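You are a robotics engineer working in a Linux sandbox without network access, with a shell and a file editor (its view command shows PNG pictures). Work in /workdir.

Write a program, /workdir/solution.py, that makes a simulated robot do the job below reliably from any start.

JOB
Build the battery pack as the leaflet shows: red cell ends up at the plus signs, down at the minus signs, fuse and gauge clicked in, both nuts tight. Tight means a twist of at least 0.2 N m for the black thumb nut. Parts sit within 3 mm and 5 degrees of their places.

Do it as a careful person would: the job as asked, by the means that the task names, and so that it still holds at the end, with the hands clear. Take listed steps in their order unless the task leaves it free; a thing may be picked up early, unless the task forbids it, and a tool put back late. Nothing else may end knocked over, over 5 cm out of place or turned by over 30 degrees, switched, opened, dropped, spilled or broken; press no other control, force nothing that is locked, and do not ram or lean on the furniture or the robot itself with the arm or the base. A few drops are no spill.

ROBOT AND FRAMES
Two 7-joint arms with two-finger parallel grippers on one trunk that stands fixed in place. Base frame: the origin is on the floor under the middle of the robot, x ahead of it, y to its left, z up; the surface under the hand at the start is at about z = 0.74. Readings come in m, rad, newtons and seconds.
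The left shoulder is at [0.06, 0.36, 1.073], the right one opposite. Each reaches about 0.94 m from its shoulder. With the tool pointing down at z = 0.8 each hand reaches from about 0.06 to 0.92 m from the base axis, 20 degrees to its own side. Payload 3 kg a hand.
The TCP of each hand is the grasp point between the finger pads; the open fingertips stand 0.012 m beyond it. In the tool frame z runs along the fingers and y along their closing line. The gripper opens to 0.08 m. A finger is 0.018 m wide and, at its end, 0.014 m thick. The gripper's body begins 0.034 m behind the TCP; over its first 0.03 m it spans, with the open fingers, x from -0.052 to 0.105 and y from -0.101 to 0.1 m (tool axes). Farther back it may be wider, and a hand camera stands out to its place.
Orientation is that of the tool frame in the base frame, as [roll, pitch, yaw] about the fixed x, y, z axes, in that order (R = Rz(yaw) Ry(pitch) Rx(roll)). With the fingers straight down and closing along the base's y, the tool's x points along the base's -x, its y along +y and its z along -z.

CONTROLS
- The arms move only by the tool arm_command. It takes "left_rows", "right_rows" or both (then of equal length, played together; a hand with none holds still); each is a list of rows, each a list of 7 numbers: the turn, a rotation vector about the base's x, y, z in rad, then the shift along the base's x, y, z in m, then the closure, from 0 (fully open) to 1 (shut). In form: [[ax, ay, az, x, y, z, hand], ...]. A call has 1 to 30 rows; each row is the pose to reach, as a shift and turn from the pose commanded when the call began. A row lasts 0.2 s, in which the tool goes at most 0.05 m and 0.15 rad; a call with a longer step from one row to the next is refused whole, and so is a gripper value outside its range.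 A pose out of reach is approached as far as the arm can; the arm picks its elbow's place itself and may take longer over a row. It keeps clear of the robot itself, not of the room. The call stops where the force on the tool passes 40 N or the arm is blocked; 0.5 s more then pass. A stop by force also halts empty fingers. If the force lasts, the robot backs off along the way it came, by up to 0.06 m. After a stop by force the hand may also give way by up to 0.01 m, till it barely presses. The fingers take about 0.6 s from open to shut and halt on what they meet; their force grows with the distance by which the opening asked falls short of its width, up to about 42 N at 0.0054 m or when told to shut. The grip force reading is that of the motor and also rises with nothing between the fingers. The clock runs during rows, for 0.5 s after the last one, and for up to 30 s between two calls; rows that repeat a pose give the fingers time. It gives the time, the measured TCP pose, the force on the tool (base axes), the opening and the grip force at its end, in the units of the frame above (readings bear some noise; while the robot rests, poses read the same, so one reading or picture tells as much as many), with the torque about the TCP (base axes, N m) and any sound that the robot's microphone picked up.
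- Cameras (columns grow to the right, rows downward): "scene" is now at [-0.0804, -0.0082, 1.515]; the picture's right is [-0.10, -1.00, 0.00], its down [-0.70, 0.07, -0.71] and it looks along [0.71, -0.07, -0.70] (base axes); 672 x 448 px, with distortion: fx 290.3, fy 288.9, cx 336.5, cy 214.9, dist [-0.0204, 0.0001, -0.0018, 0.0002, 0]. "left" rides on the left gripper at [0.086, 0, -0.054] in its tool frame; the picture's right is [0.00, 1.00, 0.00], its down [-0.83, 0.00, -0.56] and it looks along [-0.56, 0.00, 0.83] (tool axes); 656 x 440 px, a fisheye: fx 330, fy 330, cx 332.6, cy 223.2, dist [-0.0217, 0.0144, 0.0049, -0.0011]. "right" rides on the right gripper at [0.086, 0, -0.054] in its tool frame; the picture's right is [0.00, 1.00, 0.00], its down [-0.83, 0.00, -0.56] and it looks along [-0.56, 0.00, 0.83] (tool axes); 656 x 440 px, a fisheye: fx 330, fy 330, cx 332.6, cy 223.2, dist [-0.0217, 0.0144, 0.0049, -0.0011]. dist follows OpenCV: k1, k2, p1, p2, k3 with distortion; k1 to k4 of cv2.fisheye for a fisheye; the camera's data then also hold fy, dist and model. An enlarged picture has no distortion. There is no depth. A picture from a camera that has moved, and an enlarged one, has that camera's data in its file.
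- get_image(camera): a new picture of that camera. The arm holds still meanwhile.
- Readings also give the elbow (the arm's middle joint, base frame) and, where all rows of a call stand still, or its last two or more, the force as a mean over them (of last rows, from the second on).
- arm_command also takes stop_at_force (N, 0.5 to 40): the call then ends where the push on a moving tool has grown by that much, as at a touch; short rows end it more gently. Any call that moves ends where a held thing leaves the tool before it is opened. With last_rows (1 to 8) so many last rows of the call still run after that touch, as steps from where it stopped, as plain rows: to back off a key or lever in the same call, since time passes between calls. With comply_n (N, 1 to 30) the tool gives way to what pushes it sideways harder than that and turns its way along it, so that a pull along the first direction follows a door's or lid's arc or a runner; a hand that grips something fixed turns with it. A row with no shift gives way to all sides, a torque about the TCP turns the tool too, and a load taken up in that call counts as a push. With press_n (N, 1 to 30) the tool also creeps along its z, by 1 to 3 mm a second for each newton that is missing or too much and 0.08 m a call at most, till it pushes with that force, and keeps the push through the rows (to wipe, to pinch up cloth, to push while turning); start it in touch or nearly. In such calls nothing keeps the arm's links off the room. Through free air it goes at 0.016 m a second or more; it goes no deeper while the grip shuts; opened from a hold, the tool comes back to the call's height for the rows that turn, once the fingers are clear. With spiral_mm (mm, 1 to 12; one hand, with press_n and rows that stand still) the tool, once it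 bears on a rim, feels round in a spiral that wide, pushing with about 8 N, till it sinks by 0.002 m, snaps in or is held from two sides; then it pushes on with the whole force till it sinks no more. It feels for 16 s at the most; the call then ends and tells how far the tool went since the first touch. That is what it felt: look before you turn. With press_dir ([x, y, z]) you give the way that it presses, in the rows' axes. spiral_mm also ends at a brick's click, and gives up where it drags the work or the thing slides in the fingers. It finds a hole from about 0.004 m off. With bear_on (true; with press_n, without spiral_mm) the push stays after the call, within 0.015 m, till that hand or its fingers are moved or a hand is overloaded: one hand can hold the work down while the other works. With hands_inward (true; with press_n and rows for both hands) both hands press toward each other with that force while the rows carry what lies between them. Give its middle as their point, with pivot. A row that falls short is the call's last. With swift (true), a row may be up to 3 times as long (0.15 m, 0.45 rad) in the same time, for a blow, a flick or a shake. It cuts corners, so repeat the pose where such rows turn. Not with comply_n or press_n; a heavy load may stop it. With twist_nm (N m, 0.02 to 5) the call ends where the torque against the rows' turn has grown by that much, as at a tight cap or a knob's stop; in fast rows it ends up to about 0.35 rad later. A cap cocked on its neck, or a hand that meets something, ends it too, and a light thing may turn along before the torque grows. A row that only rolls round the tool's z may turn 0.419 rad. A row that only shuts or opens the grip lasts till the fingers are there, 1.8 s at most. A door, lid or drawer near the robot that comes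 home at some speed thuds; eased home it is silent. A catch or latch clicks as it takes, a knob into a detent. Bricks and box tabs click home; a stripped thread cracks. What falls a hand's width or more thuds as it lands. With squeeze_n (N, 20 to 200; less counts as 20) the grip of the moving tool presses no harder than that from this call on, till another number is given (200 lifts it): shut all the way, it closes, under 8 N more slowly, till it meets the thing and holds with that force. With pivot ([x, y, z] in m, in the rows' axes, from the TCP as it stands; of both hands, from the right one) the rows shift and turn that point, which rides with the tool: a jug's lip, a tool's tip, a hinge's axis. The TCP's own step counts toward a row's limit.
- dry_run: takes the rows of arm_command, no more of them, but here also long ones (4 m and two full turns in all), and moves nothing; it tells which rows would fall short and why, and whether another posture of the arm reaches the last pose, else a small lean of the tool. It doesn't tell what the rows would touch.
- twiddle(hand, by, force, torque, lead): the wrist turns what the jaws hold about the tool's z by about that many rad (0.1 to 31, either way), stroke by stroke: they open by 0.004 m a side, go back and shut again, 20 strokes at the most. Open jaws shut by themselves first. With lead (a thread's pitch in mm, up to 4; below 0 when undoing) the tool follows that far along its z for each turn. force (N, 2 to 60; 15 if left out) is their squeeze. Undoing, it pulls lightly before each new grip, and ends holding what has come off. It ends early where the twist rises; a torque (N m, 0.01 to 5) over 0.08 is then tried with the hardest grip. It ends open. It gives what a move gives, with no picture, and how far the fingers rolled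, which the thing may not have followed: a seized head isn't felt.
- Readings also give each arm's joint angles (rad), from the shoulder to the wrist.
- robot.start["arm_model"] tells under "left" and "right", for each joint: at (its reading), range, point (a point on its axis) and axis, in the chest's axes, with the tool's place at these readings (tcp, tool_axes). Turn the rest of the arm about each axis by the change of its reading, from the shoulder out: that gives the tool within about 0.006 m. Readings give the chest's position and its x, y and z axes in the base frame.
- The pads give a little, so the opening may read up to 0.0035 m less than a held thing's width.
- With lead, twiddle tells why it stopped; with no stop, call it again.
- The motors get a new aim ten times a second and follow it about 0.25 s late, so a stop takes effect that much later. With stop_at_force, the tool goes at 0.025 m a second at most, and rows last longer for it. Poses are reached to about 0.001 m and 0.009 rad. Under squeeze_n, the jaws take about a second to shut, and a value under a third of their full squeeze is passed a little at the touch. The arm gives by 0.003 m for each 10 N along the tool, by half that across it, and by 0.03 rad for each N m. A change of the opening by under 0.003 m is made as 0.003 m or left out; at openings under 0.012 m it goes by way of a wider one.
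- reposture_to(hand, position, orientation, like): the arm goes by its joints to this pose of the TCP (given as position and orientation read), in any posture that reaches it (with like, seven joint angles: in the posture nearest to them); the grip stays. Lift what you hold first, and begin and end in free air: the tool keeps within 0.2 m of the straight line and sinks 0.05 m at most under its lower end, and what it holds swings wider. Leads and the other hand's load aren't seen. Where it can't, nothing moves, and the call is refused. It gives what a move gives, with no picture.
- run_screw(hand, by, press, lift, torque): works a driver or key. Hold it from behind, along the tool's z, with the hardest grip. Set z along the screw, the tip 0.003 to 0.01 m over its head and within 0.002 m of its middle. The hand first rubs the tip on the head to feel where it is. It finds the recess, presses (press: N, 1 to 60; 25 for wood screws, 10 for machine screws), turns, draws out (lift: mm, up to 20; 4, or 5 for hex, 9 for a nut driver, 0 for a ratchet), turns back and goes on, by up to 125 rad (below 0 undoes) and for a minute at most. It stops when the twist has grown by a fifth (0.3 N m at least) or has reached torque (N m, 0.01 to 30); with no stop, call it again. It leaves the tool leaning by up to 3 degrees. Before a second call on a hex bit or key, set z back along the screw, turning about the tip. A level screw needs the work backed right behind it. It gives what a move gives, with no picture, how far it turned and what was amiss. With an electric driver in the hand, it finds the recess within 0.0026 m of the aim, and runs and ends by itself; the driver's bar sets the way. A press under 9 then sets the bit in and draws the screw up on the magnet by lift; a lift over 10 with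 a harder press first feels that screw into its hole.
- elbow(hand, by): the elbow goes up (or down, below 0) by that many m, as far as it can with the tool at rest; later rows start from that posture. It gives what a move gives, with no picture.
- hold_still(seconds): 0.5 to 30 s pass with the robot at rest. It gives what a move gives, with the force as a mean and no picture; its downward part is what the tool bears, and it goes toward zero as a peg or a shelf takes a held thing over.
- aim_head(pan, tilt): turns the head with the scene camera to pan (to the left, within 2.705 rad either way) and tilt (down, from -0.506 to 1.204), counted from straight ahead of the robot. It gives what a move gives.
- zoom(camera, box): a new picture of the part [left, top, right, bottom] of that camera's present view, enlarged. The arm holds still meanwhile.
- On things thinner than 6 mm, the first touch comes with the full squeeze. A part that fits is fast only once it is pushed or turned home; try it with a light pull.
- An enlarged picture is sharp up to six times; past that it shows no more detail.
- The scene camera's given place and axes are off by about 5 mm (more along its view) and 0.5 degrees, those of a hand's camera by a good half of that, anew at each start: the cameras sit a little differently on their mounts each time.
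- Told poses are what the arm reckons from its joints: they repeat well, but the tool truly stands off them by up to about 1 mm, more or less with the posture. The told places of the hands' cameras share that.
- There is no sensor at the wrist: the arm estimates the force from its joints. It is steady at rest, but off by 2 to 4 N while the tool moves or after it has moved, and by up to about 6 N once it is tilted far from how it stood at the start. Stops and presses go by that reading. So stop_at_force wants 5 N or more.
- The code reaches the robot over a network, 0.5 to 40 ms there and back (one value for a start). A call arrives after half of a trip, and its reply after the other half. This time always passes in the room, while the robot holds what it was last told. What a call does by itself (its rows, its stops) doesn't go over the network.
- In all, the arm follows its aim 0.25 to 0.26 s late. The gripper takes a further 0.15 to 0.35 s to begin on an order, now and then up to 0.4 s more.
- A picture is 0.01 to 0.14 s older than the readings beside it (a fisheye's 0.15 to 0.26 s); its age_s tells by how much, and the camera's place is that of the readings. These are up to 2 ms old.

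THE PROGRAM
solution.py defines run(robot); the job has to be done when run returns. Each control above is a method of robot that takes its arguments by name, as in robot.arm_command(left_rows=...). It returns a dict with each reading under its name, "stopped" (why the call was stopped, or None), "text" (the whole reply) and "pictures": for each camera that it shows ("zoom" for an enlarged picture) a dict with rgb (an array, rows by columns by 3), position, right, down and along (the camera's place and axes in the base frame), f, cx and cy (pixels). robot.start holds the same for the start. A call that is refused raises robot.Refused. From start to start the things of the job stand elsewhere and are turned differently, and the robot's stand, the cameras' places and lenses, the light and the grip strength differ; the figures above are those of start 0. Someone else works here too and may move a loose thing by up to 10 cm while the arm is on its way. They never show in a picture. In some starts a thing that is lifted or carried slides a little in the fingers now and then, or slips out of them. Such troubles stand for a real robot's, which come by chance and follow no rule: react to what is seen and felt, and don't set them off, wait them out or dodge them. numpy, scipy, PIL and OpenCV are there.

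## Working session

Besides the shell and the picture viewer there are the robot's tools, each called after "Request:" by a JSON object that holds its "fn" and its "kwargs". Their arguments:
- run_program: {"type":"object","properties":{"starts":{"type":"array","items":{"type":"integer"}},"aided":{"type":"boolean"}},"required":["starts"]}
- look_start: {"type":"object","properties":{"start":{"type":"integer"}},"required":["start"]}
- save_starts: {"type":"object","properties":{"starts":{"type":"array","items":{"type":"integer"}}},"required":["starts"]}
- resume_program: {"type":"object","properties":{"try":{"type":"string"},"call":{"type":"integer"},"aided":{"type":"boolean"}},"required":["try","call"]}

Start 0 reads:
time: 0.0
left_position: [0.5742, 0.2112, 1.0045]
left_orientation: [3.141, 0.0, -3.14]
left_ft_force: [0.0, 0.0, 0.0]
left_ft_torque: [0.0, 0.0, 0.0]
left_width: 0.0801
left_grip_force: 0.1
left_joint angles: [0.19, 0.04, 0.093, 2.201, -0.005, 0.901, 0.286]
left_elbow: [0.1519, 0.3349, 1.385]
right_position: [0.5621, -0.2055, 1.0451]
right_orientation: [-3.141, 0.0, -3.14]
right_ft_force: [0.0, 0.0, 0.0]
right_ft_torque: [0.0, 0.0, 0.0]
right_width: 0.0801
right_grip_force: 0.0
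right_joint angles: [0.211, -0.04, 0.086, 2.187, 0.003, 0.995, 0.293]
right_elbow: [0.1271, -0.3378, 1.392]
chest position: [0.0003, 0.0001, 1.0728]
chest axes: [[1.0, 0.0004, 0.0], [-0.0004, 1.0, 0.0], [0.0, 0.0, 1.0]]
head pan, tilt: [-0.098, 0.78]
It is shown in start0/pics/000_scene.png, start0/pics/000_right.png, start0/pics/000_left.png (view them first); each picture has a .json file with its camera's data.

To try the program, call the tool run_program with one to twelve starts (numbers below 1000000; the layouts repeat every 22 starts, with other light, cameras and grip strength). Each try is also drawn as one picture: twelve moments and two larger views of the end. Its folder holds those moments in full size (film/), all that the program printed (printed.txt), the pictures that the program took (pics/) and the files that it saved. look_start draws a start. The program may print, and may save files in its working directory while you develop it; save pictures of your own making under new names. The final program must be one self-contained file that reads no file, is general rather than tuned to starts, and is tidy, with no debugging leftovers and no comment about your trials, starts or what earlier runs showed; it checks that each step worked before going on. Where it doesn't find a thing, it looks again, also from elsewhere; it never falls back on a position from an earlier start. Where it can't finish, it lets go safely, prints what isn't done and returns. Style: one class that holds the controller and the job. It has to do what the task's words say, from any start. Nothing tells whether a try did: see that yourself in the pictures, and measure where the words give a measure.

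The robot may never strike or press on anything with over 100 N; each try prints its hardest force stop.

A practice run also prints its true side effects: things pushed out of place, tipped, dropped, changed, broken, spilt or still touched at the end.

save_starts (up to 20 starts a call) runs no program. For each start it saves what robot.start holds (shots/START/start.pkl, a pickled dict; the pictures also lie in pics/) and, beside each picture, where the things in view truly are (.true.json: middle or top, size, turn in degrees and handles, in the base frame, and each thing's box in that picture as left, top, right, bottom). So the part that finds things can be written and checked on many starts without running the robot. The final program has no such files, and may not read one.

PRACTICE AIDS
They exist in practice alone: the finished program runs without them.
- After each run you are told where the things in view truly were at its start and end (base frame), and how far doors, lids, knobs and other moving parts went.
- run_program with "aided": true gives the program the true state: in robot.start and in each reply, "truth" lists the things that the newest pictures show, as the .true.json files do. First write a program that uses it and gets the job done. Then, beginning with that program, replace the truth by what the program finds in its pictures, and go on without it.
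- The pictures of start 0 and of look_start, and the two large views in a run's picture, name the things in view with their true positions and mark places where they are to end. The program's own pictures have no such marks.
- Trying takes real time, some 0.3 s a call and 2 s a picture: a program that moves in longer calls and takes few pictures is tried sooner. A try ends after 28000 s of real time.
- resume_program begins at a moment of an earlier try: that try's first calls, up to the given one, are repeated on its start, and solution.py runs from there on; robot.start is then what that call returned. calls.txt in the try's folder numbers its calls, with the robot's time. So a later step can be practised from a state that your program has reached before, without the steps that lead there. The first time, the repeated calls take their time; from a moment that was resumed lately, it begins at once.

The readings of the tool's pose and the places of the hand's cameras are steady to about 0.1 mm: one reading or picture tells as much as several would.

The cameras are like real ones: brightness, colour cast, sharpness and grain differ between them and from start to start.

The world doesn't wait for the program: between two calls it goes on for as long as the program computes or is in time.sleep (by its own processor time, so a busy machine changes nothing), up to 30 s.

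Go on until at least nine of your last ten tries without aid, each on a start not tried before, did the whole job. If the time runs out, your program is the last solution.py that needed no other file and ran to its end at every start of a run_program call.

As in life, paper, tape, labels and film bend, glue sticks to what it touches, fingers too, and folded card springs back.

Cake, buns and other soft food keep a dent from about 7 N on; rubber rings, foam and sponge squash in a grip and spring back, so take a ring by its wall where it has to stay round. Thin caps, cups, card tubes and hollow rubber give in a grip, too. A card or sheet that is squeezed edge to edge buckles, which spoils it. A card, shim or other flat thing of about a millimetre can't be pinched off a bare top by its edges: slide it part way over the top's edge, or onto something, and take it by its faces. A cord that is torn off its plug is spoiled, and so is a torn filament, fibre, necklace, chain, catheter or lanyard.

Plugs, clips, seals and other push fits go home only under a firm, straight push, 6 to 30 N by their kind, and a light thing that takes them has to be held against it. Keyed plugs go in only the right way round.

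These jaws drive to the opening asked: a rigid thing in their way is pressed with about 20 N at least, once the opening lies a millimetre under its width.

```bash
cd /workdir; ls -laR . | head -50; cat start0/pics/*.json; nproc; free -g; python3 -V; pip list 2>/dev/null
```

```text
.:
total 16
drwxr-xr-x  4 agent agent 4096 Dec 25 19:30 .
drwxr-xr-x 22 root  root  4096 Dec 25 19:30 ..
drwxr-xr-x  2 agent agent 4096 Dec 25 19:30 pics
drwxr-xr-x  3 agent agent 4096 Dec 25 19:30 start0

./pics:
total 8
drwxr-xr-x 2 agent agent 4096 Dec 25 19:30 .
drwxr-xr-x 4 agent agent 4096 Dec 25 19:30 ..

./start0:
total 12
drwxr-xr-x 3 agent agent 4096 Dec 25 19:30 .
drwxr-xr-x 4 agent agent 4096 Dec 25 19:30 ..
drwxr-xr-x 2 agent agent 4096 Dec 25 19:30 pics

./start0/pics:
total 1280
drwxr-xr-x 2 agent agent   4096 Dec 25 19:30 .
drwxr-xr-x 3 agent agent   4096 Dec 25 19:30 ..
-rw-r--r-- 1 agent agent    271 Jan  1  1970 000_left.json
-rw-r--r-- 1 agent agent 395312 Jan  1  1970 000_left.png
-rw-r--r-- 1 agent agent    273 Jan  1  1970 000_right.json
-rw-r--r-- 1 agent agent 442497 Jan  1  1970 000_right.png
-rw-r--r-- 1 agent agent    279 Jan  1  1970 000_scene.json
-rw-r--r-- 1 agent agent 444021 Jan  1  1970 000_scene.png
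{"position": [0.488, 0.2113, 1.0588], "right": [-0.0011, 1.0, 0.0009], "down": [0.8263, 0.0004, 0.5632], "along": [0.5632, 0.0013, -0.8263], "f": 330.0, "cx": 332.6, "cy": 223.2, "fy": 330.0, "dist": [-0.0217, 0.0144, 0.0049, -0.0011], "model": "fisheye", "age_s": 0.222}{"position": [0.4756, -0.2064, 1.0996], "right": [-0.0009, 1.0, 0.0009], "down": [0.8259, 0.0002, 0.5638], "along": [0.5638, 0.0013, -0.8259], "f": 330.0, "cx": 332.6, "cy": 223.2, "fy": 330.0, "dist": [-0.0217, 0.0144, 0.0049, -0.0011], "model": "fisheye", "age_s": 0.212}{"position": [-0.0804, -0.0082, 1.515], "right": [-0.0969, -0.9953, 0.0], "down": [-0.7002, 0.0681, -0.7107], "along": [0.7074, -0.0688, -0.7035], "f": 290.3, "cx": 336.5, "cy": 214.9, "fy": 288.9, "dist": [-0.0204, 0.0001, -0.0018, 0.0002, 0], "model": "radial", "age_s": 0.111}2
               total        used        free      shared  buff/cache   available
Mem:               3           0           3           0           0           3
Swap:              0           0           0
Python 3.13.15
```

View /workdir/start0/pics/000_scene.png

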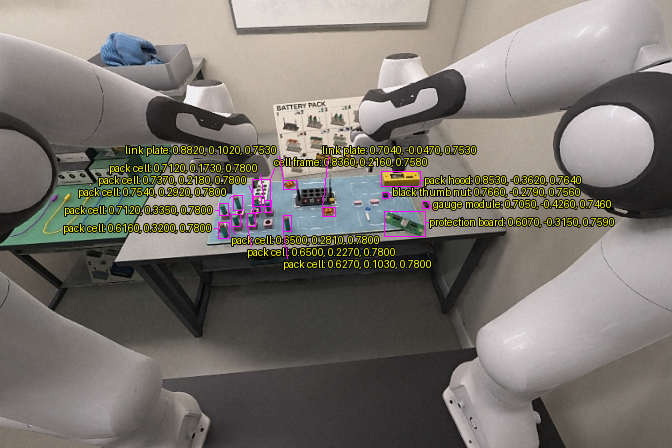

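View /workdir/start0/pics/000_right.png

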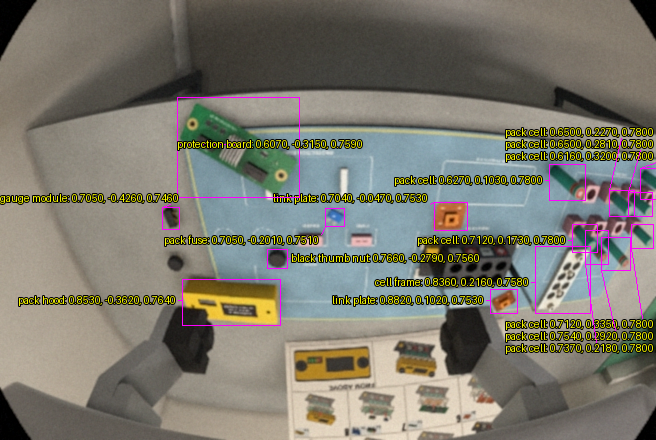

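View /workdir/start0/pics/000_left.png

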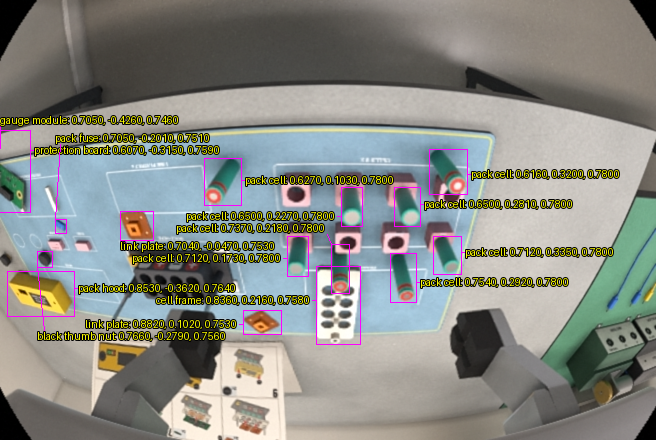

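Request:
{"fn": "save_starts", "kwargs": {"starts": [0,1,2,3,4,5,6,7,8,9,10]}}

```text
shots/0: start.pkl, pics/000_scene.true.json, pics/000_right.true.json, pics/000_left.true.json
shots/1: start.pkl, pics/000_scene.true.json, pics/000_right.true.json, pics/000_left.true.json
shots/2: start.pkl, pics/000_scene.true.json, pics/000_right.true.json, pics/000_left.true.json
shots/3: start.pkl, pics/000_scene.true.json, pics/000_right.true.json, pics/000_left.true.json
shots/4: start.pkl, pics/000_scene.true.json, pics/000_right.true.json, pics/000_left.true.json
shots/5: start.pkl, pics/000_scene.true.json, pics/000_right.true.json, pics/000_left.true.json
shots/6: start.pkl, pics/000_scene.true.json, pics/000_right.true.json, pics/000_left.true.json
shots/7: start.pkl, pics/000_scene.true.json, pics/000_right.true.json, pics/000_left.true.json
shots/8: start.pkl, pics/000_scene.true.json, pics/000_right.true.json, pics/000_left.true.json
shots/9: start.pkl, pics/000_scene.true.json, pics/000_right.true.json, pics/000_left.true.json
shots/10: start.pkl, pics/000_scene.true.json, pics/000_right.true.json, pics/000_left.true.json
```

```bash
cd /workdir; cat > solution.py <<'EOF'
import numpy as np
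from PIL import Image
def run(robot):
    s = robot.start
    for k,v in s.items():
        if k!='pictures': print(k, v)
    print({k:{a:b for a,b in v.items() if a!='rgb'} for k,v in s['pictures'].items()})
    print([m for m in dir(robot) if not m.startswith('__')])
    # hands out to the sides
    rows=[[0,0,0,-0.01*i,0.03*i,0.0,0] for i in range(1,9)]
    rrows=[[0,0,0,-0.01*i,-0.03*i,0.0,0] for i in range(1,9)]
    r=robot.arm_command(left_rows=rows,right_rows=rrows)
    print(r['text'])
    print({k:v for k,v in r.items() if k not in('pictures','text','truth')})
    r=robot.get_image(camera='scene')
    for box in ([260,85,372,160],[260,130,372,205],[260,90,380,190],[200,165,312,240],[280,165,392,240],[350,165,462,240]):
        r=robot.zoom(camera='scene',box=box)
        print(r['text'])
        print({k:{a:(b if a!='rgb' else b.shape) for a,b in v.items()} for k,v in r['pictures'].items()})
EOF
```

```text
(no output)
```

Request:
{"fn": "run_program", "kwargs": {"starts": [0], "aided": true}}

```text
start 0: the program ran to its end; ended at 2 s after 8 calls; force stops 0; side effects: none; picture: runs/002_start0/film.png
truly, at the start (base frame, m): pack cell middle [0.616, 0.32, 0.78], turned -173.0 degrees; pack cell middle [0.65, 0.281, 0.78], turned -90.0 degrees; pack cell middle [0.65, 0.227, 0.78], turned -90.0 degrees; pack cell middle [0.627, 0.103, 0.78], turned -4.0 degrees; pack cell middle [0.712, 0.335, 0.78], turned -90.0 degrees; pack cell middle [0.754, 0.292, 0.78], turned -77.0 degrees; pack cell middle [0.737, 0.218, 0.78], turned 151.0 degrees; pack cell middle [0.712, 0.173, 0.78], turned -90.0 degrees; cell frame middle [0.836, 0.216, 0.758], turned 178.0 degrees; link plate middle [0.704, -0.047, 0.753], turned 2.0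 degrees; link plate middle [0.882, 0.102, 0.753], turned -54.0 degrees; protection board middle [0.607, -0.315, 0.759], turned 58.0 degrees; pack hood middle [0.853, -0.362, 0.764], turned -92.0 degrees; pack fuse middle [0.705, -0.201, 0.751], turned -122.0 degrees; gauge module middle [0.705, -0.426, 0.746], turned 9.0 degrees; black thumb nut middle [0.766, -0.279, 0.756], turned 34.0 degrees
truly, at the end (base frame, m): pack cell middle [0.616, 0.32, 0.78], turned -173.0 degrees; pack cell middle [0.65, 0.281, 0.78], turned -90.0 degrees; pack cell middle [0.65, 0.227, 0.78], turned -90.0 degrees; pack cell middle [0.627, 0.103, 0.78], turned -4.0 degrees; pack cell middle [0.712, 0.335, 0.78], turned -90.0 degrees; pack cell middle [0.754, 0.292, 0.78], turned -77.0 degrees; pack cell middle [0.737, 0.218, 0.78], turned 151.0 degrees; pack cell middle [0.712, 0.173, 0.78], turned -90.0 degrees; cell frame middle [0.836, 0.216, 0.758], turned 178.0 degrees; link plate middle [0.704, -0.047, 0.753], turned 2.0 degrees; link plate middle [0.882, 0.102, 0.753], turned -54.0 degrees; protection board middle [0.607, -0.315, 0.759], turned 58.0 degrees; pack hood middle [0.853, -0.362, 0.764], turned -92.0 degrees; pack fuse middle [0.705, -0.201, 0.751], turned -122.0 degrees; gauge module middle [0.705, -0.426, 0.746], turned 9.0 degrees; black thumb nut middle [0.766, -0.279, 0.756], turned 34.0 degrees
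_position': [0.4817, -0.4458, 1.0452], 'right_orientation': [3.14, 0.002, -3.14], 'right_ft_force': [-0.6, 1.2, 0.2], 'right_ft_torque': [-0.07, 0.15, 0.15], 'right_width': 0.0801, 'right_grip_force': 0.0, 'right_joint angles': [-0.009, -0.328, -0.185, 2.489, -0.07, 0.977, -0.147], 'right_elbow': [0.0341, -0.3751, 1.398], "left joints allow a turn about the tool's z of": [4.189, -2.269], "right joints allow a turn about the tool's z of": [2.269, -4.189], 'chest position': [0.0002, 0.0001, 1.0728], 'chest axes': [[1.0, 0.0, 0.0], [0.0, 1.0, 0.0], [0.0, 0.0, 1.0]], 'head pan, tilt': [-0.098, 0.78]}
5.91 times; it has an f, cx and cy of its own
{'zoom': {'position': array([-0.0804, -0.0082,  1.515 ]), 'right': array([-0.0972, -0.9953,  0.    ]), 'down': array([-0.7001,  0.0684, -0.7107]), 'along': array([ 0.7074, -0.0691, -0.7035]), 'f': 1715.8, 'cx': 457.9, 'cy': 773.9, 'age_s': 0.091, 'rgb': (448, 672, 3)}}
5.93 times; it has an f, cx and cy of its own
{'zoom': {'position': array([-0.0805, -0.0082,  1.515 ]), 'right': array([-0.0972, -0.9953,  0.    ]), 'down': array([-0.7001,  0.0684, -0.7107]), 'along': array([ 0.7074, -0.0691, -0.7035]), 'f': 1721.9, 'cx': 457.8, 'cy': 506.8, 'age_s': 0.101, 'rgb': (448, 672, 3)}}
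4.44 times; it has an f, cx and cy of its own
{'zoom': {'position': array([-0.0805, -0.0083,  1.515 ]), 'right': array([-0.0973, -0.9953,  0.    ]), 'down': array([-0.7001,  0.0684, -0.7107]), 'along': array([ 0.7074, -0.0691, -0.7035]), 'f': 1289.9, 'cx': 409.6, 'cy': 559.1, 'age_s': 0.088, 'rgb': (448, 672, 3)}}
5.92 times; it has an f, cx and cy of its own
{'zoom': {'position': array([-0.0805, -0.0083,  1.515 ]), 'right': array([-0.0973, -0.9953,  0.    ]), 'down': array([-0.7001,  0.0685, -0.7107]), 'along': array([ 0.7074, -0.0691, -0.7035]), 'f': 1717.8, 'cx': 814.3, 'cy': 297.2, 'age_s': 0.098, 'rgb': (448, 672, 3)}}
5.94 times; it has an f, cx and cy of its own
{'zoom': {'position': array([-0.0805, -0.0083,  1.515 ]), 'right': array([-0.0973, -0.9953,  0.    ]), 'down': array([-0.7001,  0.0685, -0.7107]), 'along': array([ 0.7074, -0.0691, -0.7035]), 'f': 1724.0, 'cx': 338.8, 'cy': 297.7, 'age_s': 0.108, 'rgb': (448, 672, 3)}}
5.92 times; it has an f, cx and cy of its own
{'zoom': {'position': array([-0.0805, -0.0083,  1.515 ]), 'right': array([-0.0973, -0.9953,  0.    ]), 'down': array([-0.7001,  0.0685, -0.7107]), 'along': array([ 0.7074, -0.0691, -0.7035]), 'f': 1717.8, 'cx': -76.9, 'cy': 297.2, 'age_s': 0.085, 'rgb': (448, 672, 3)}}
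```

```bash
cd /workdir; ls -R runs/002_start0; cat runs/002_start0/printed.txt | cut -c1-3000; cat runs/002_start0/calls.txt; cat shots/0/pics/000_scene.true.json
```

```text
runs/002_start0:
calls.txt
film
film.png
pics
printed.txt
solution.py

runs/002_start0/film:
00_0s.png
01_0s.png
02_0s.png
03_2s.png
04_2s.png
05_2s.png
06_2s.png
07_2s.png
08_2s.png
09_2s.png
10_2s.png
11_2s.png

runs/002_start0/pics:
000_left.json
000_left.png
000_right.json
000_right.png
000_scene.json
000_scene.png
002_scene.json
002_scene.png
003_zoom.json
003_zoom.png
004_zoom.json
004_zoom.png
005_zoom.json
005_zoom.png
006_zoom.json
006_zoom.png
007_zoom.json
007_zoom.png
008_zoom.json
008_zoom.png
stopped None
text time: 0.0
left_position: [0.5742, 0.2112, 1.0045]
left_orientation: [3.141, 0.0, -3.14]
left_ft_force: [0.0, 0.0, 0.0]
left_ft_torque: [0.0, 0.0, 0.0]
left_width: 0.0801
left_grip_force: 0.1
left_joint angles: [0.19, 0.04, 0.093, 2.201, -0.005, 0.901, 0.286]
left_elbow: [0.1519, 0.3349, 1.385]
right_position: [0.5621, -0.2055, 1.0451]
right_orientation: [-3.141, 0.0, -3.14]
right_ft_force: [0.0, 0.0, 0.0]
right_ft_torque: [0.0, 0.0, 0.0]
right_width: 0.0801
right_grip_force: 0.0
right_joint angles: [0.211, -0.04, 0.086, 2.187, 0.003, 0.995, 0.293]
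right_elbow: [0.1271, -0.3378, 1.392]
chest position: [0.0003, 0.0001, 1.0728]
chest axes: [[1.0, 0.0004, 0.0], [-0.0004, 1.0, 0.0], [0.0, 0.0, 1.0]]
head pan, tilt: [-0.098, 0.78]
time 0.0
left_position [0.5742, 0.2112, 1.0045]
left_orientation [3.141, 0.0, -3.14]
left_ft_force [0.0, 0.0, 0.0]
left_ft_torque [0.0, 0.0, 0.0]
left_width 0.0801
left_grip_force 0.1
left_joint angles [0.19, 0.04, 0.093, 2.201, -0.005, 0.901, 0.286]
left_elbow [0.1519, 0.3349, 1.385]
right_position [0.5621, -0.2055, 1.0451]
right_orientation [-3.141, 0.0, -3.14]
right_ft_force [0.0, 0.0, 0.0]
right_ft_torque [0.0, 0.0, 0.0]
right_width 0.0801
right_grip_force 0.0
right_joint angles [0.211, -0.04, 0.086, 2.187, 0.003, 0.995, 0.293]
right_elbow [0.1271, -0.3378, 1.392]
chest position [0.0003, 0.0001, 1.0728]
chest axes [[1.0, 0.0004, 0.0], [-0.0004, 1.0, 0.0], [0.0, 0.0, 1.0]]
head pan, tilt [-0.098, 0.78]
truth [{'name': 'pack cell', 'centre': [0.616, 0.32, 0.78], 'size': [0.018, 0.018, 0.065], 'yaw': -173.0, 'tilt': 0, 'foot_top_z': [0.748, 0.813]}, {'name': 'pack cell', 'centre': [0.65, 0.281, 0.78], 'size': [0.018, 0.018, 0.065], 'yaw': -90.0, 'tilt': 180, 'foot_top_z': [0.748, 0.813]}, {'name': 'pack cell', 'centre': [0.65, 0.227, 0.78], 'size': [0.018, 0.018, 0.065], 'yaw': -90.0, 'tilt': 180, 'foot_top_z': [0.748, 0.813]}, {'name': 'pack cell', 'centre': [0.627, 0.103, 0.78], 'size': [0.018, 0.018, 0.065], 'yaw': -4.0, 'tilt': 0, 'foot_top_z': [0.748, 0.813]}, {'name': 'pack cell', 'centre': [0.712, 0.335, 0.78], 'size': [0.018, 0.018, 0.065], 'yaw': -90.0, 'tilt': 180, 'foot_top_z': [0.748, 0.813]}, {'name': 'pack cell', 'centre': [0.754, 0.292, 0.78], 'size': [0.018, 0.018, 0.065], 'yaw': -77.0, 'tilt': 0, 'foot_top_z': [0.748, 0.813]}, {'name': 'pack cell', 'centre': [0.737, 0.218, 0.78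], 'size': [0.018, 0.018, 0.065], 'yaw': 151.0, 'tilt': 0, 'foot_top_z': [0.748, 0.813]}, {'name': 'pack cell', 'centre': [0.712, 0.173, 0.78], 'size': [0.018, 0.018, 0.065], 'yaw': -90.0, 'tilt': 180, 'foot_top_z': [0.748, 0.813]}, {'name': 'cell frame', 'centre': [0.836, 0.216, 0.758], 'size': [0.144, 0.054, 0.021], 'yaw': 178.0, 'tilt': 0, 'foot_top_z': [0.748, 0.769]}, {'name': 'link plate', 'centre': [0.704, -0.047, 0.753], 'size': [0.043, 0.043, 0.01], 'yaw': 2.0, 'tilt': 0, 'foot_top_z': [0.748, 0.757]}, {'name': 'link plate', 'centre': [0.882, 0.102, 0.753], 'size': [0.043, 0.043, 0.01], 'yaw': -54.0, 'tilt': 0, 'foot_top_z': [0.748, 0.757]}, {'name': 'protection board', 'centre': [0.607, -0.315, 0.759], 'size': [0.14, 0.05, 0.015], 'yaw': 58.0, 'tilt': 9, 'foot_top_z': [0.742, 0.775]}, {'name': 'pack hood', 'centre': [0.853, -0.362, 0.764], 'size': [0.148, 0.058, 0.032], 'yaw': -92.0, 'tilt': 0, 'foot_top_z': [0.748, 0.78]}, {'name': 'pack fuse', 'centre': [0.705, -0.201, 0.751], 'size': [0.019, 0.005, 0.019], 'yaw': -122.0, 'tilt': 90, 'foot_top_z': [0.748, 0.753]}, {'name': 'gauge module', 'centre': [0.705, -0.426, 0.746], 'size': [0.028, 0.013, 0.02], 'yaw': 9.0, 'tilt': 90, 'foot_top_z': [0.74, 0.753]}, {'name': 'black thumb nut', 'centre': [0.766, -0.279, 0.756], 'size': [0.026, 0.026, 0.017], 'yaw': 34.0, 'tilt': 0, 'foot_top_z': [0.748, 0.765]}]
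arm_model {'left': {'at': [0.19024, 0.04102, 0.09198, 2.20016, -0.00489, 0.90111, 0.28606], 'range': [[-2.86234, 2.86234], [-1.72788, 1.72788], [-2.86234, 2.86234], [0.10472, 3.03687], [-2.86234, 2.86234], [-0.57596, 3.12414], [-3.64774, 2.07694]], 'point': [[0.06, 0.36, 0.0], [0.06, 0.36, 0.0], [0.0727, 0.3575, 0.3157], [0.1519, 0.3346, 0.3124], [0.49, 0.2359, 0.1385], [0.49, 0.2359, 0.1385], [0.5743, 0.2111, 0.0315]], 'axis': [[0.0, 0.0, -1.0], [0.1891, 0.9819, 0.0], [-0.0402, 0.0078, -0.9992], [0.2785, 0.9604, -0.0038], [-0.7521, 0.2205, 0.6211], [0.2814, 0.9596, 0.0], [0.0005, -0.0002, 1.0]], 'slides': [False, False, False, False, False, False, False], 'tcp': [0.5743, 0.2111, -0.0685], 'tool_axes': [[-1.0, -0.0008, 0.0005], [-0.0008, 1.0, 0.0002], [-0.0005, 0.0002, -1.0]]}, 'right': {'at': [0.21101, -0.03979, 0.08622, 2.1862, 0.00419, 0.99484, 0.29391], 'range': [[-2.86234, 2.86234], [-1.72788, 1.72788], [-2.86234, 2.86234], [0.10472, 3.03687], [-2.86234, 2.86234], [-0.57596, 3.12414], [-3.64774, 2.07694]], 'point': [[0.06, -0.36, 0.0], [0.06, -0.36, 0.0], [0.0477, -0.3626, 0.3158], [0.1266, -0.3385, 0.319], [0.4776, -0.2315, 0.1791], [0.4776, -0.2315, 0.1791], [0.5619, -0.206, 0.0722]], 'axis': [[0.0, 0.0, 1.0], [-0.2094, 0.9778, 0.0], [-0.0388, -0.0083, 0.9992], [-0.2927, 0.9562, -0.0034], [0.8026, 0.2437, -0.5445], [-0.2905, 0.9569, 0.0001], [0.0002, 0.0002, -1.0]], 'slides': [False, False, False, False, False, False, False], 'tcp': [0.5619, -0.2059, -0.0278], 'tool_axes': [[-1.0, -0.0008, -0.0002], [-0.0008, 1.0, 0.0002], [0.0002, 0.0002, -1.0]]}}
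{'scene': {'position': array([-0.0804, -0.0082,  1.515 ]), 'right': array([-0.0969, -0.9953,  0.    ]), 'down': array([-0.7002,  0.0681, -0.7107]), 'along': array([ 0.7074, -0.0688, -0.7035]), 'f': 290.3, 'cx': 336.5, 'cy': 214.9, 'fy': 288.9, 'dist': array([-0.0204,  0.0001, -0.0018,  0.0002,  0.    ]), 'model': 'radial', 'age_s': 0.111}, 'right': {'position': array([ 0.4756, -0.2064,  1.0996]), 'right': array([-9.e-04,  1.e+00,  9.e-04]), 'down': array([8.259e-01, 2.000e-04, 5.638e-01]), 'along': array([ 0.5638,  0.0013, -0.8259]), 'f': 330.0, 'cx': 332.6, 'cy': 223.2, 'fy': 330.0, 'dist': array([-0.0217,  0.0144,  0.0049, -0.0011]), 'model': 'fisheye', 'age_s': 0.212}, 'left': {'position': array([0.488 , 0.2113, 1.0588]), 'right': array([-1.1e-03,  1.0e+00,  9.0e-04]), 'down': array([8.263e-01, 4.000e-04, 5.632e-01]), 'along': array([ 0.5632,  0.0013, -0.8263]), 'f': 330.0, 'cx': 332.6, 'cy': 223.2, 'fy': 330.0, 'dist': array([-0.0217,  0.0144,  0.0049, -0.0011]), 'model': 'fisheye', 'age_s': 0.222}}
['Refused', '_answer', '_n', 'start']
time: 2.3
left_position: [0.4936, 0.4519, 1.0044]
left_orientation: [-3.14, 0.0, -3.14]
left_ft_force: [0.6, -0.8, -0.2]
left_ft_torque: [-0.16, -0.22, -0.07]
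left_width: 0.0801
left_grip_force: 0.1
left_joint angles: [-0.038, -0.227, -0.169, 2.505, -0.047, 0.862, -0.171]
left_elbow: [0.0681, 0.3739, 1.3989]
right_position: [0.4817, -0.4458, 1.0452]
right_orientation: [3.14, 0.002, -3.14]
right_ft_force: [-0.6, 1.2, 0.2]
right_ft_torque: [-0.07, 0.15, 0.15]
right_width: 0.0801
right_grip_force: 0.0
right_joint angles: [-0.009, -0.328, -0.185, 2.489, -0.07, 0.977, -0.147]
right_elbow: [0.0341, -0.3751, 1.398]
left joints allow a turn about the tool's z of: [4.189, -2.269]
right joints allow a turn about the tool's z of: [2.269, -4.189]
chest position: [0.0002, 0.0001, 1.0728]
chest axes: [[1.0, 0.0, 0.0], [0.0, 1.0, 0.0], [0.0, 0.0, 1.0]]
head pan, tilt: [-0.098, 0.78]
{'stopped': None, 'time': 2.3, 'left_position': [0.4936, 0.4519, 1.0044], 'left_orientation': [-3.14, 0.0, -3.14], 'left_ft_force': [0.6, -0.8, -0.2], 'left_ft_torque': [-0.16, -0.22, -0.07], 'left_width': 0.0801, 'left_grip_force': 0.1, 'left_joint angles': [-0.038, -0.227, -0.169, 2.505, -0.047, 0.862, -0.171], 'left_elbow': [0.0681, 0.3739, 1.3989], 'right_position': [0.4817, -0.4458, 1.0452], 'right_orientation': [3.14, 0.002, -3.14], 'right_ft_force': [-0.6, 1.2, 0.2], 'right_ft_torque': [-0.07, 0.15, 0.15], 'right_width': 0.0801, 'right_grip_force': 0.0, 'right_joint angles': [-0.009, -0.328, -0.185, 2.489, -0.07, 0.977, -0.147], 'right_elbow': [0.0341, -0.3751, 1.398], "left joints allow a turn about the tool's z of": [4.189, -2.269], "right joints allow a turn about the tool's z of": [2.269, -4.189], 'chest position': [0.0002, 0.0001, 1.0728], 'chest axes': [[1.0, 0.0, 0.0], [0.0, 1.0, 0.0], [0.0, 0.0, 1.0]], 'head pan, tilt': [-0.098, 0.78]}
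5.91 times; it has an f, cx and cy of its own
{'zoom': {'position': array([-0.0804, -0.0082,  1.515 ]), 'right': array([-0.0972, -0.9953,  0.    ]), 'down': array([-0.7001,  0.0684, -0.7107]), 'along': array([ 0.7074, -0.0691, -0.7035]), 'f': 1715.8, 'cx': 457.9, 'cy': 773.9, 'age_s': 0.091, 'rgb': (448, 672, 3)}}
5.93 times; it has an f, cx and cy of its own
{'zoom': {'position': array([-0.0805, -0.0082,  1.515 ]), 'right': array([-0.0972, -0.9953,  0.    ]), 'down': array([-0.7001,  0.0684, -0.7107]), 'along': array([ 0.7074, -0.0691, -0.7035]), 'f': 1721.9, 'cx': 457.8, 'cy': 506.8, 'age_s': 0.101, 'rgb': (448, 672, 3)}}
4.44 times; it has an f, cx and cy of its own
{'zoom': {'position': array([-0.0805, -0.0083,  1.515 ]), 'right': array([-0.0973, -0.9953,  0.    ]), 'down': array([-0.7001,  0.0684, -0.7107]), 'along': array([ 0.7074, -0.0691, -0.7035]), 'f': 1289.9, 'cx': 409.6, 'cy': 559.1, 'age_s': 0.088, 'rgb': (448, 672, 3)}}
5.92 times; it has an f, cx and cy of its own
{'zoom': {'position': array([-0.0805, -0.0083,  1.515 ]), 'right': array([-0.0973, -0.9953,  0.    ]), 'down': array([-0.7001,  0.0685, -0.7107]), 'along': array([ 0.7074, -0.0691, -0.7035]), 'f': 1717.8, 'cx': 814.3, 'cy': 297.2, 'age_s': 0.098, 'rgb': (448, 672, 3)}}
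5.94 times; it has an f, cx and cy of its own
{'zoom': {'position': array([-0.0805, -0.0083,  1.515 ]), 'right': array([-0.0973, -0.9953,  0.    ]), 'down': array([-0.7001,  0.0685, -0.7107]), 'along': array([ 0.7074, -0.0691, -0.7035]), 'f': 1724.0, 'cx': 338.8, 'cy': 297.7, 'age_s': 0.108, 'rgb': (448, 672, 3)}}
5.92 times; it has an f, cx and cy of its own
{'zoom': {'position': array([-0.0805, -0.0083,  1.515 ]), 'right': array([-0.0973, -0.9953,  0.    ]), 'down': array([-0.7001,  0.0685, -0.7107]), 'along': array([ 0.7074, -0.0691, -0.7035]), 'f': 1717.8, 'cx': -76.9, 'cy': 297.2, 'age_s': 0.085, 'rgb': (448, 672, 3)}}
1 2.3 s arm_command
2 2.3 s get_image
3 2.3 s zoom
4 2.3 s zoom
5 2.3 s zoom
6 2.4 s zoom
7 2.4 s zoom
8 2.4 s zoom
{"time_s": 0.0, "things": [{"name": "pack cell", "centre": [0.616, 0.32, 0.78], "size": [0.018, 0.018, 0.065], "yaw": -173.0, "tilt": 0, "foot_top_z": [0.748, 0.813], "box": [218, 222, 229, 238]}, {"name": "pack cell", "centre": [0.65, 0.281, 0.78], "size": [0.018, 0.018, 0.065], "yaw": -90.0, "tilt": 180, "foot_top_z": [0.748, 0.813], "box": [231, 214, 240, 226]}, {"name": "pack cell", "centre": [0.65, 0.227, 0.78], "size": [0.018, 0.018, 0.065], "yaw": -90.0, "tilt": 180, "foot_top_z": [0.748, 0.813], "box": [247, 213, 255, 226]}, {"name": "pack cell", "centre": [0.627, 0.103, 0.78], "size": [0.018, 0.018, 0.065], "yaw": -4.0, "tilt": 0, "foot_top_z": [0.748, 0.813], "box": [283, 215, 291, 231]}, {"name": "pack cell", "centre": [0.712, 0.335, 0.78], "size": [0.018, 0.018, 0.065], "yaw": -90.0, "tilt": 180, "foot_top_z": [0.748, 0.813], "box": [219, 203, 228, 215]}, {"name": "pack cell", "centre": [0.754, 0.292, 0.78], "size": [0.018, 0.018, 0.065], "yaw": -77.0, "tilt": 0, "foot_top_z": [0.748, 0.813], "box": [233, 195, 242, 210]}, {"name":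 "pack cell", "centre": [0.737, 0.218, 0.78], "size": [0.018, 0.018, 0.065], "yaw": 151.0, "tilt": 0, "foot_top_z": [0.748, 0.813], "box": [253, 196, 261, 212]}, {"name": "pack cell", "centre": [0.712, 0.173, 0.78], "size": [0.018, 0.018, 0.065], "yaw": -90.0, "tilt": 180, "foot_top_z": [0.748, 0.813], "box": [264, 200, 271, 212]}, {"name": "cell frame", "centre": [0.836, 0.216, 0.758], "size": [0.144, 0.054, 0.021], "yaw": 178.0, "tilt": 0, "foot_top_z": [0.748, 0.769], "box": [252, 179, 270, 206]}, {"name": "link plate", "centre": [0.704, -0.047, 0.753], "size": [0.043, 0.043, 0.01], "yaw": 2.0, "tilt": 0, "foot_top_z": [0.748, 0.757], "box": [322, 207, 335, 216]}, {"name": "link plate", "centre": [0.882, 0.102, 0.753], "size": [0.043, 0.043, 0.01], "yaw": -54.0, "tilt": 0, "foot_top_z": [0.748, 0.757], "box": [283, 180, 296, 189]}, {"name": "protection board", "centre": [0.607, -0.315, 0.759], "size": [0.14, 0.05, 0.015], "yaw": 58.0, "tilt": 9, "foot_top_z": [0.742, 0.775], "box": [384, 211, 425, 236]}, {"name": "pack hood", "centre": [0.853, -0.362, 0.764], "size": [0.148, 0.058, 0.032], "yaw": -92.0, "tilt": 0, "foot_top_z": [0.748, 0.78], "box": [381, 171, 420, 186]}, {"name": "pack fuse", "centre": [0.705, -0.201, 0.751], "size": [0.019, 0.005, 0.019], "yaw": -122.0, "tilt": 90, "foot_top_z": [0.748, 0.753]}, {"name": "gauge module", "centre": [0.705, -0.426, 0.746], "size": [0.028, 0.013, 0.02], "yaw": 9.0, "tilt": 90, "foot_top_z": [0.74, 0.753], "box": [422, 201, 429, 208]}, {"name": "black thumb nut", "centre": [0.766, -0.279, 0.756], "size": [0.026, 0.026, 0.017], "yaw": 34.0, "tilt": 0, "foot_top_z": [0.748, 0.765], "box": [382, 192, 388, 198]}]}
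```

View /workdir/runs/002_start0/film.png

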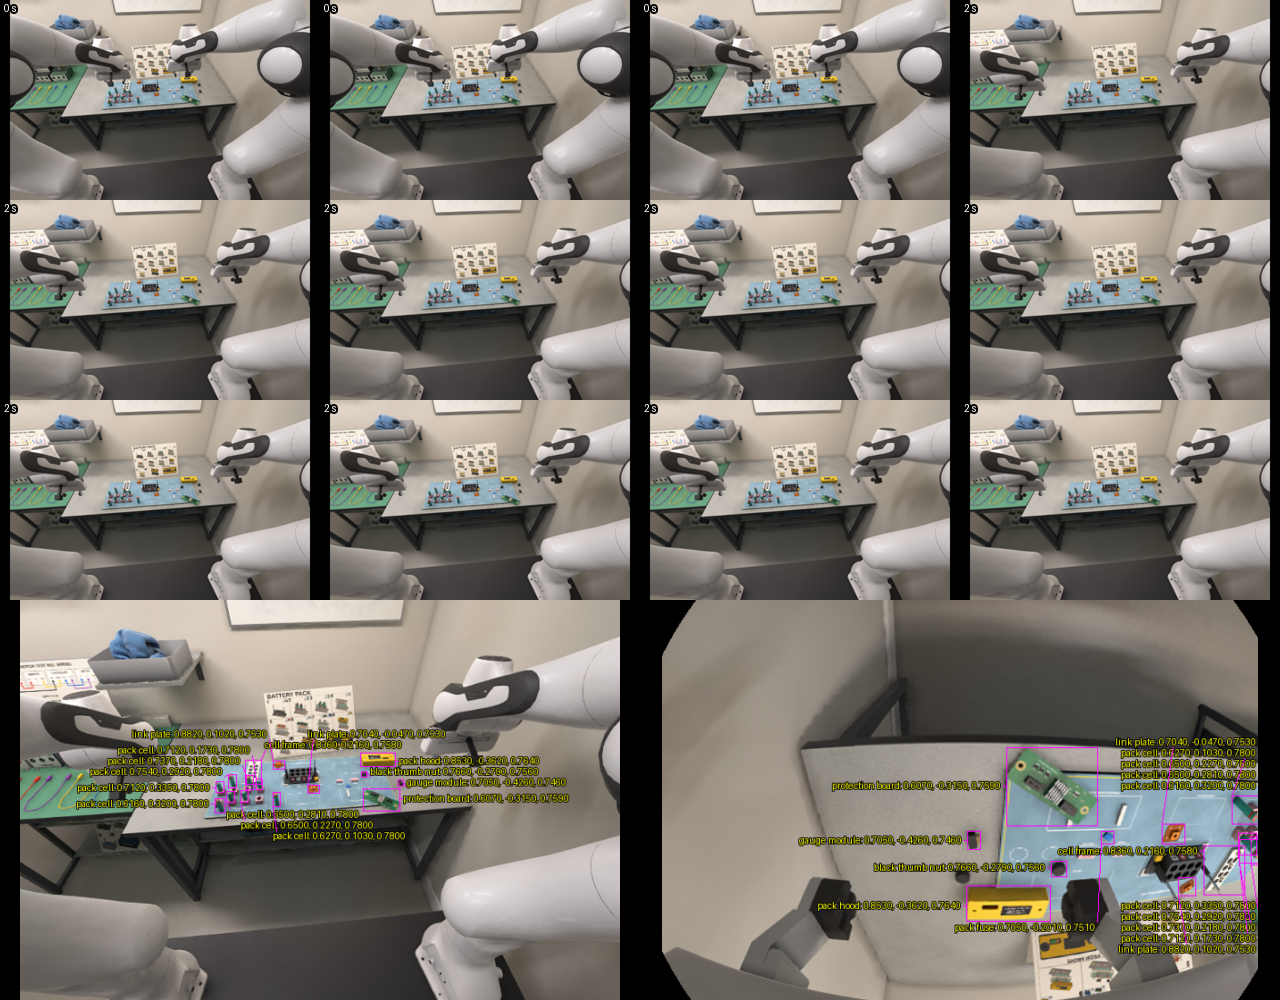

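```bash
cd /workdir; mkdir -p v; cat > mont.py <<'EOF'
import sys
from PIL import Image
def mont(files,out,cols=2,scale=1.0):
    ims=[Image.open(f).convert('RGB') for f in files]
    ims=[i.resize((int(i.width*scale),int(i.height*scale)),Image.LANCZOS) for i in ims]
    w=max(i.width for i in ims);h=max(i.height for i in ims)
    rows=(len(ims)+cols-1)//cols
    M=Image.new('RGB',(w*cols,h*rows))
    for k,i in enumerate(ims): M.paste(i,((k%cols)*w,(k//cols)*h))
    M.save(out)
if __name__=='__main__':
    mont(sys.argv[4:],sys.argv[1],int(sys.argv[2]),float(sys.argv[3]))
EOF
python3 mont.py v/a.png 1 2 runs/002_start0/pics/00{3,4}_zoom.png; python3 mont.py v/b.png 2 1.3 runs/002_start0/pics/00{5,6,7,8}_zoom.png
```

```text
(no output)
```

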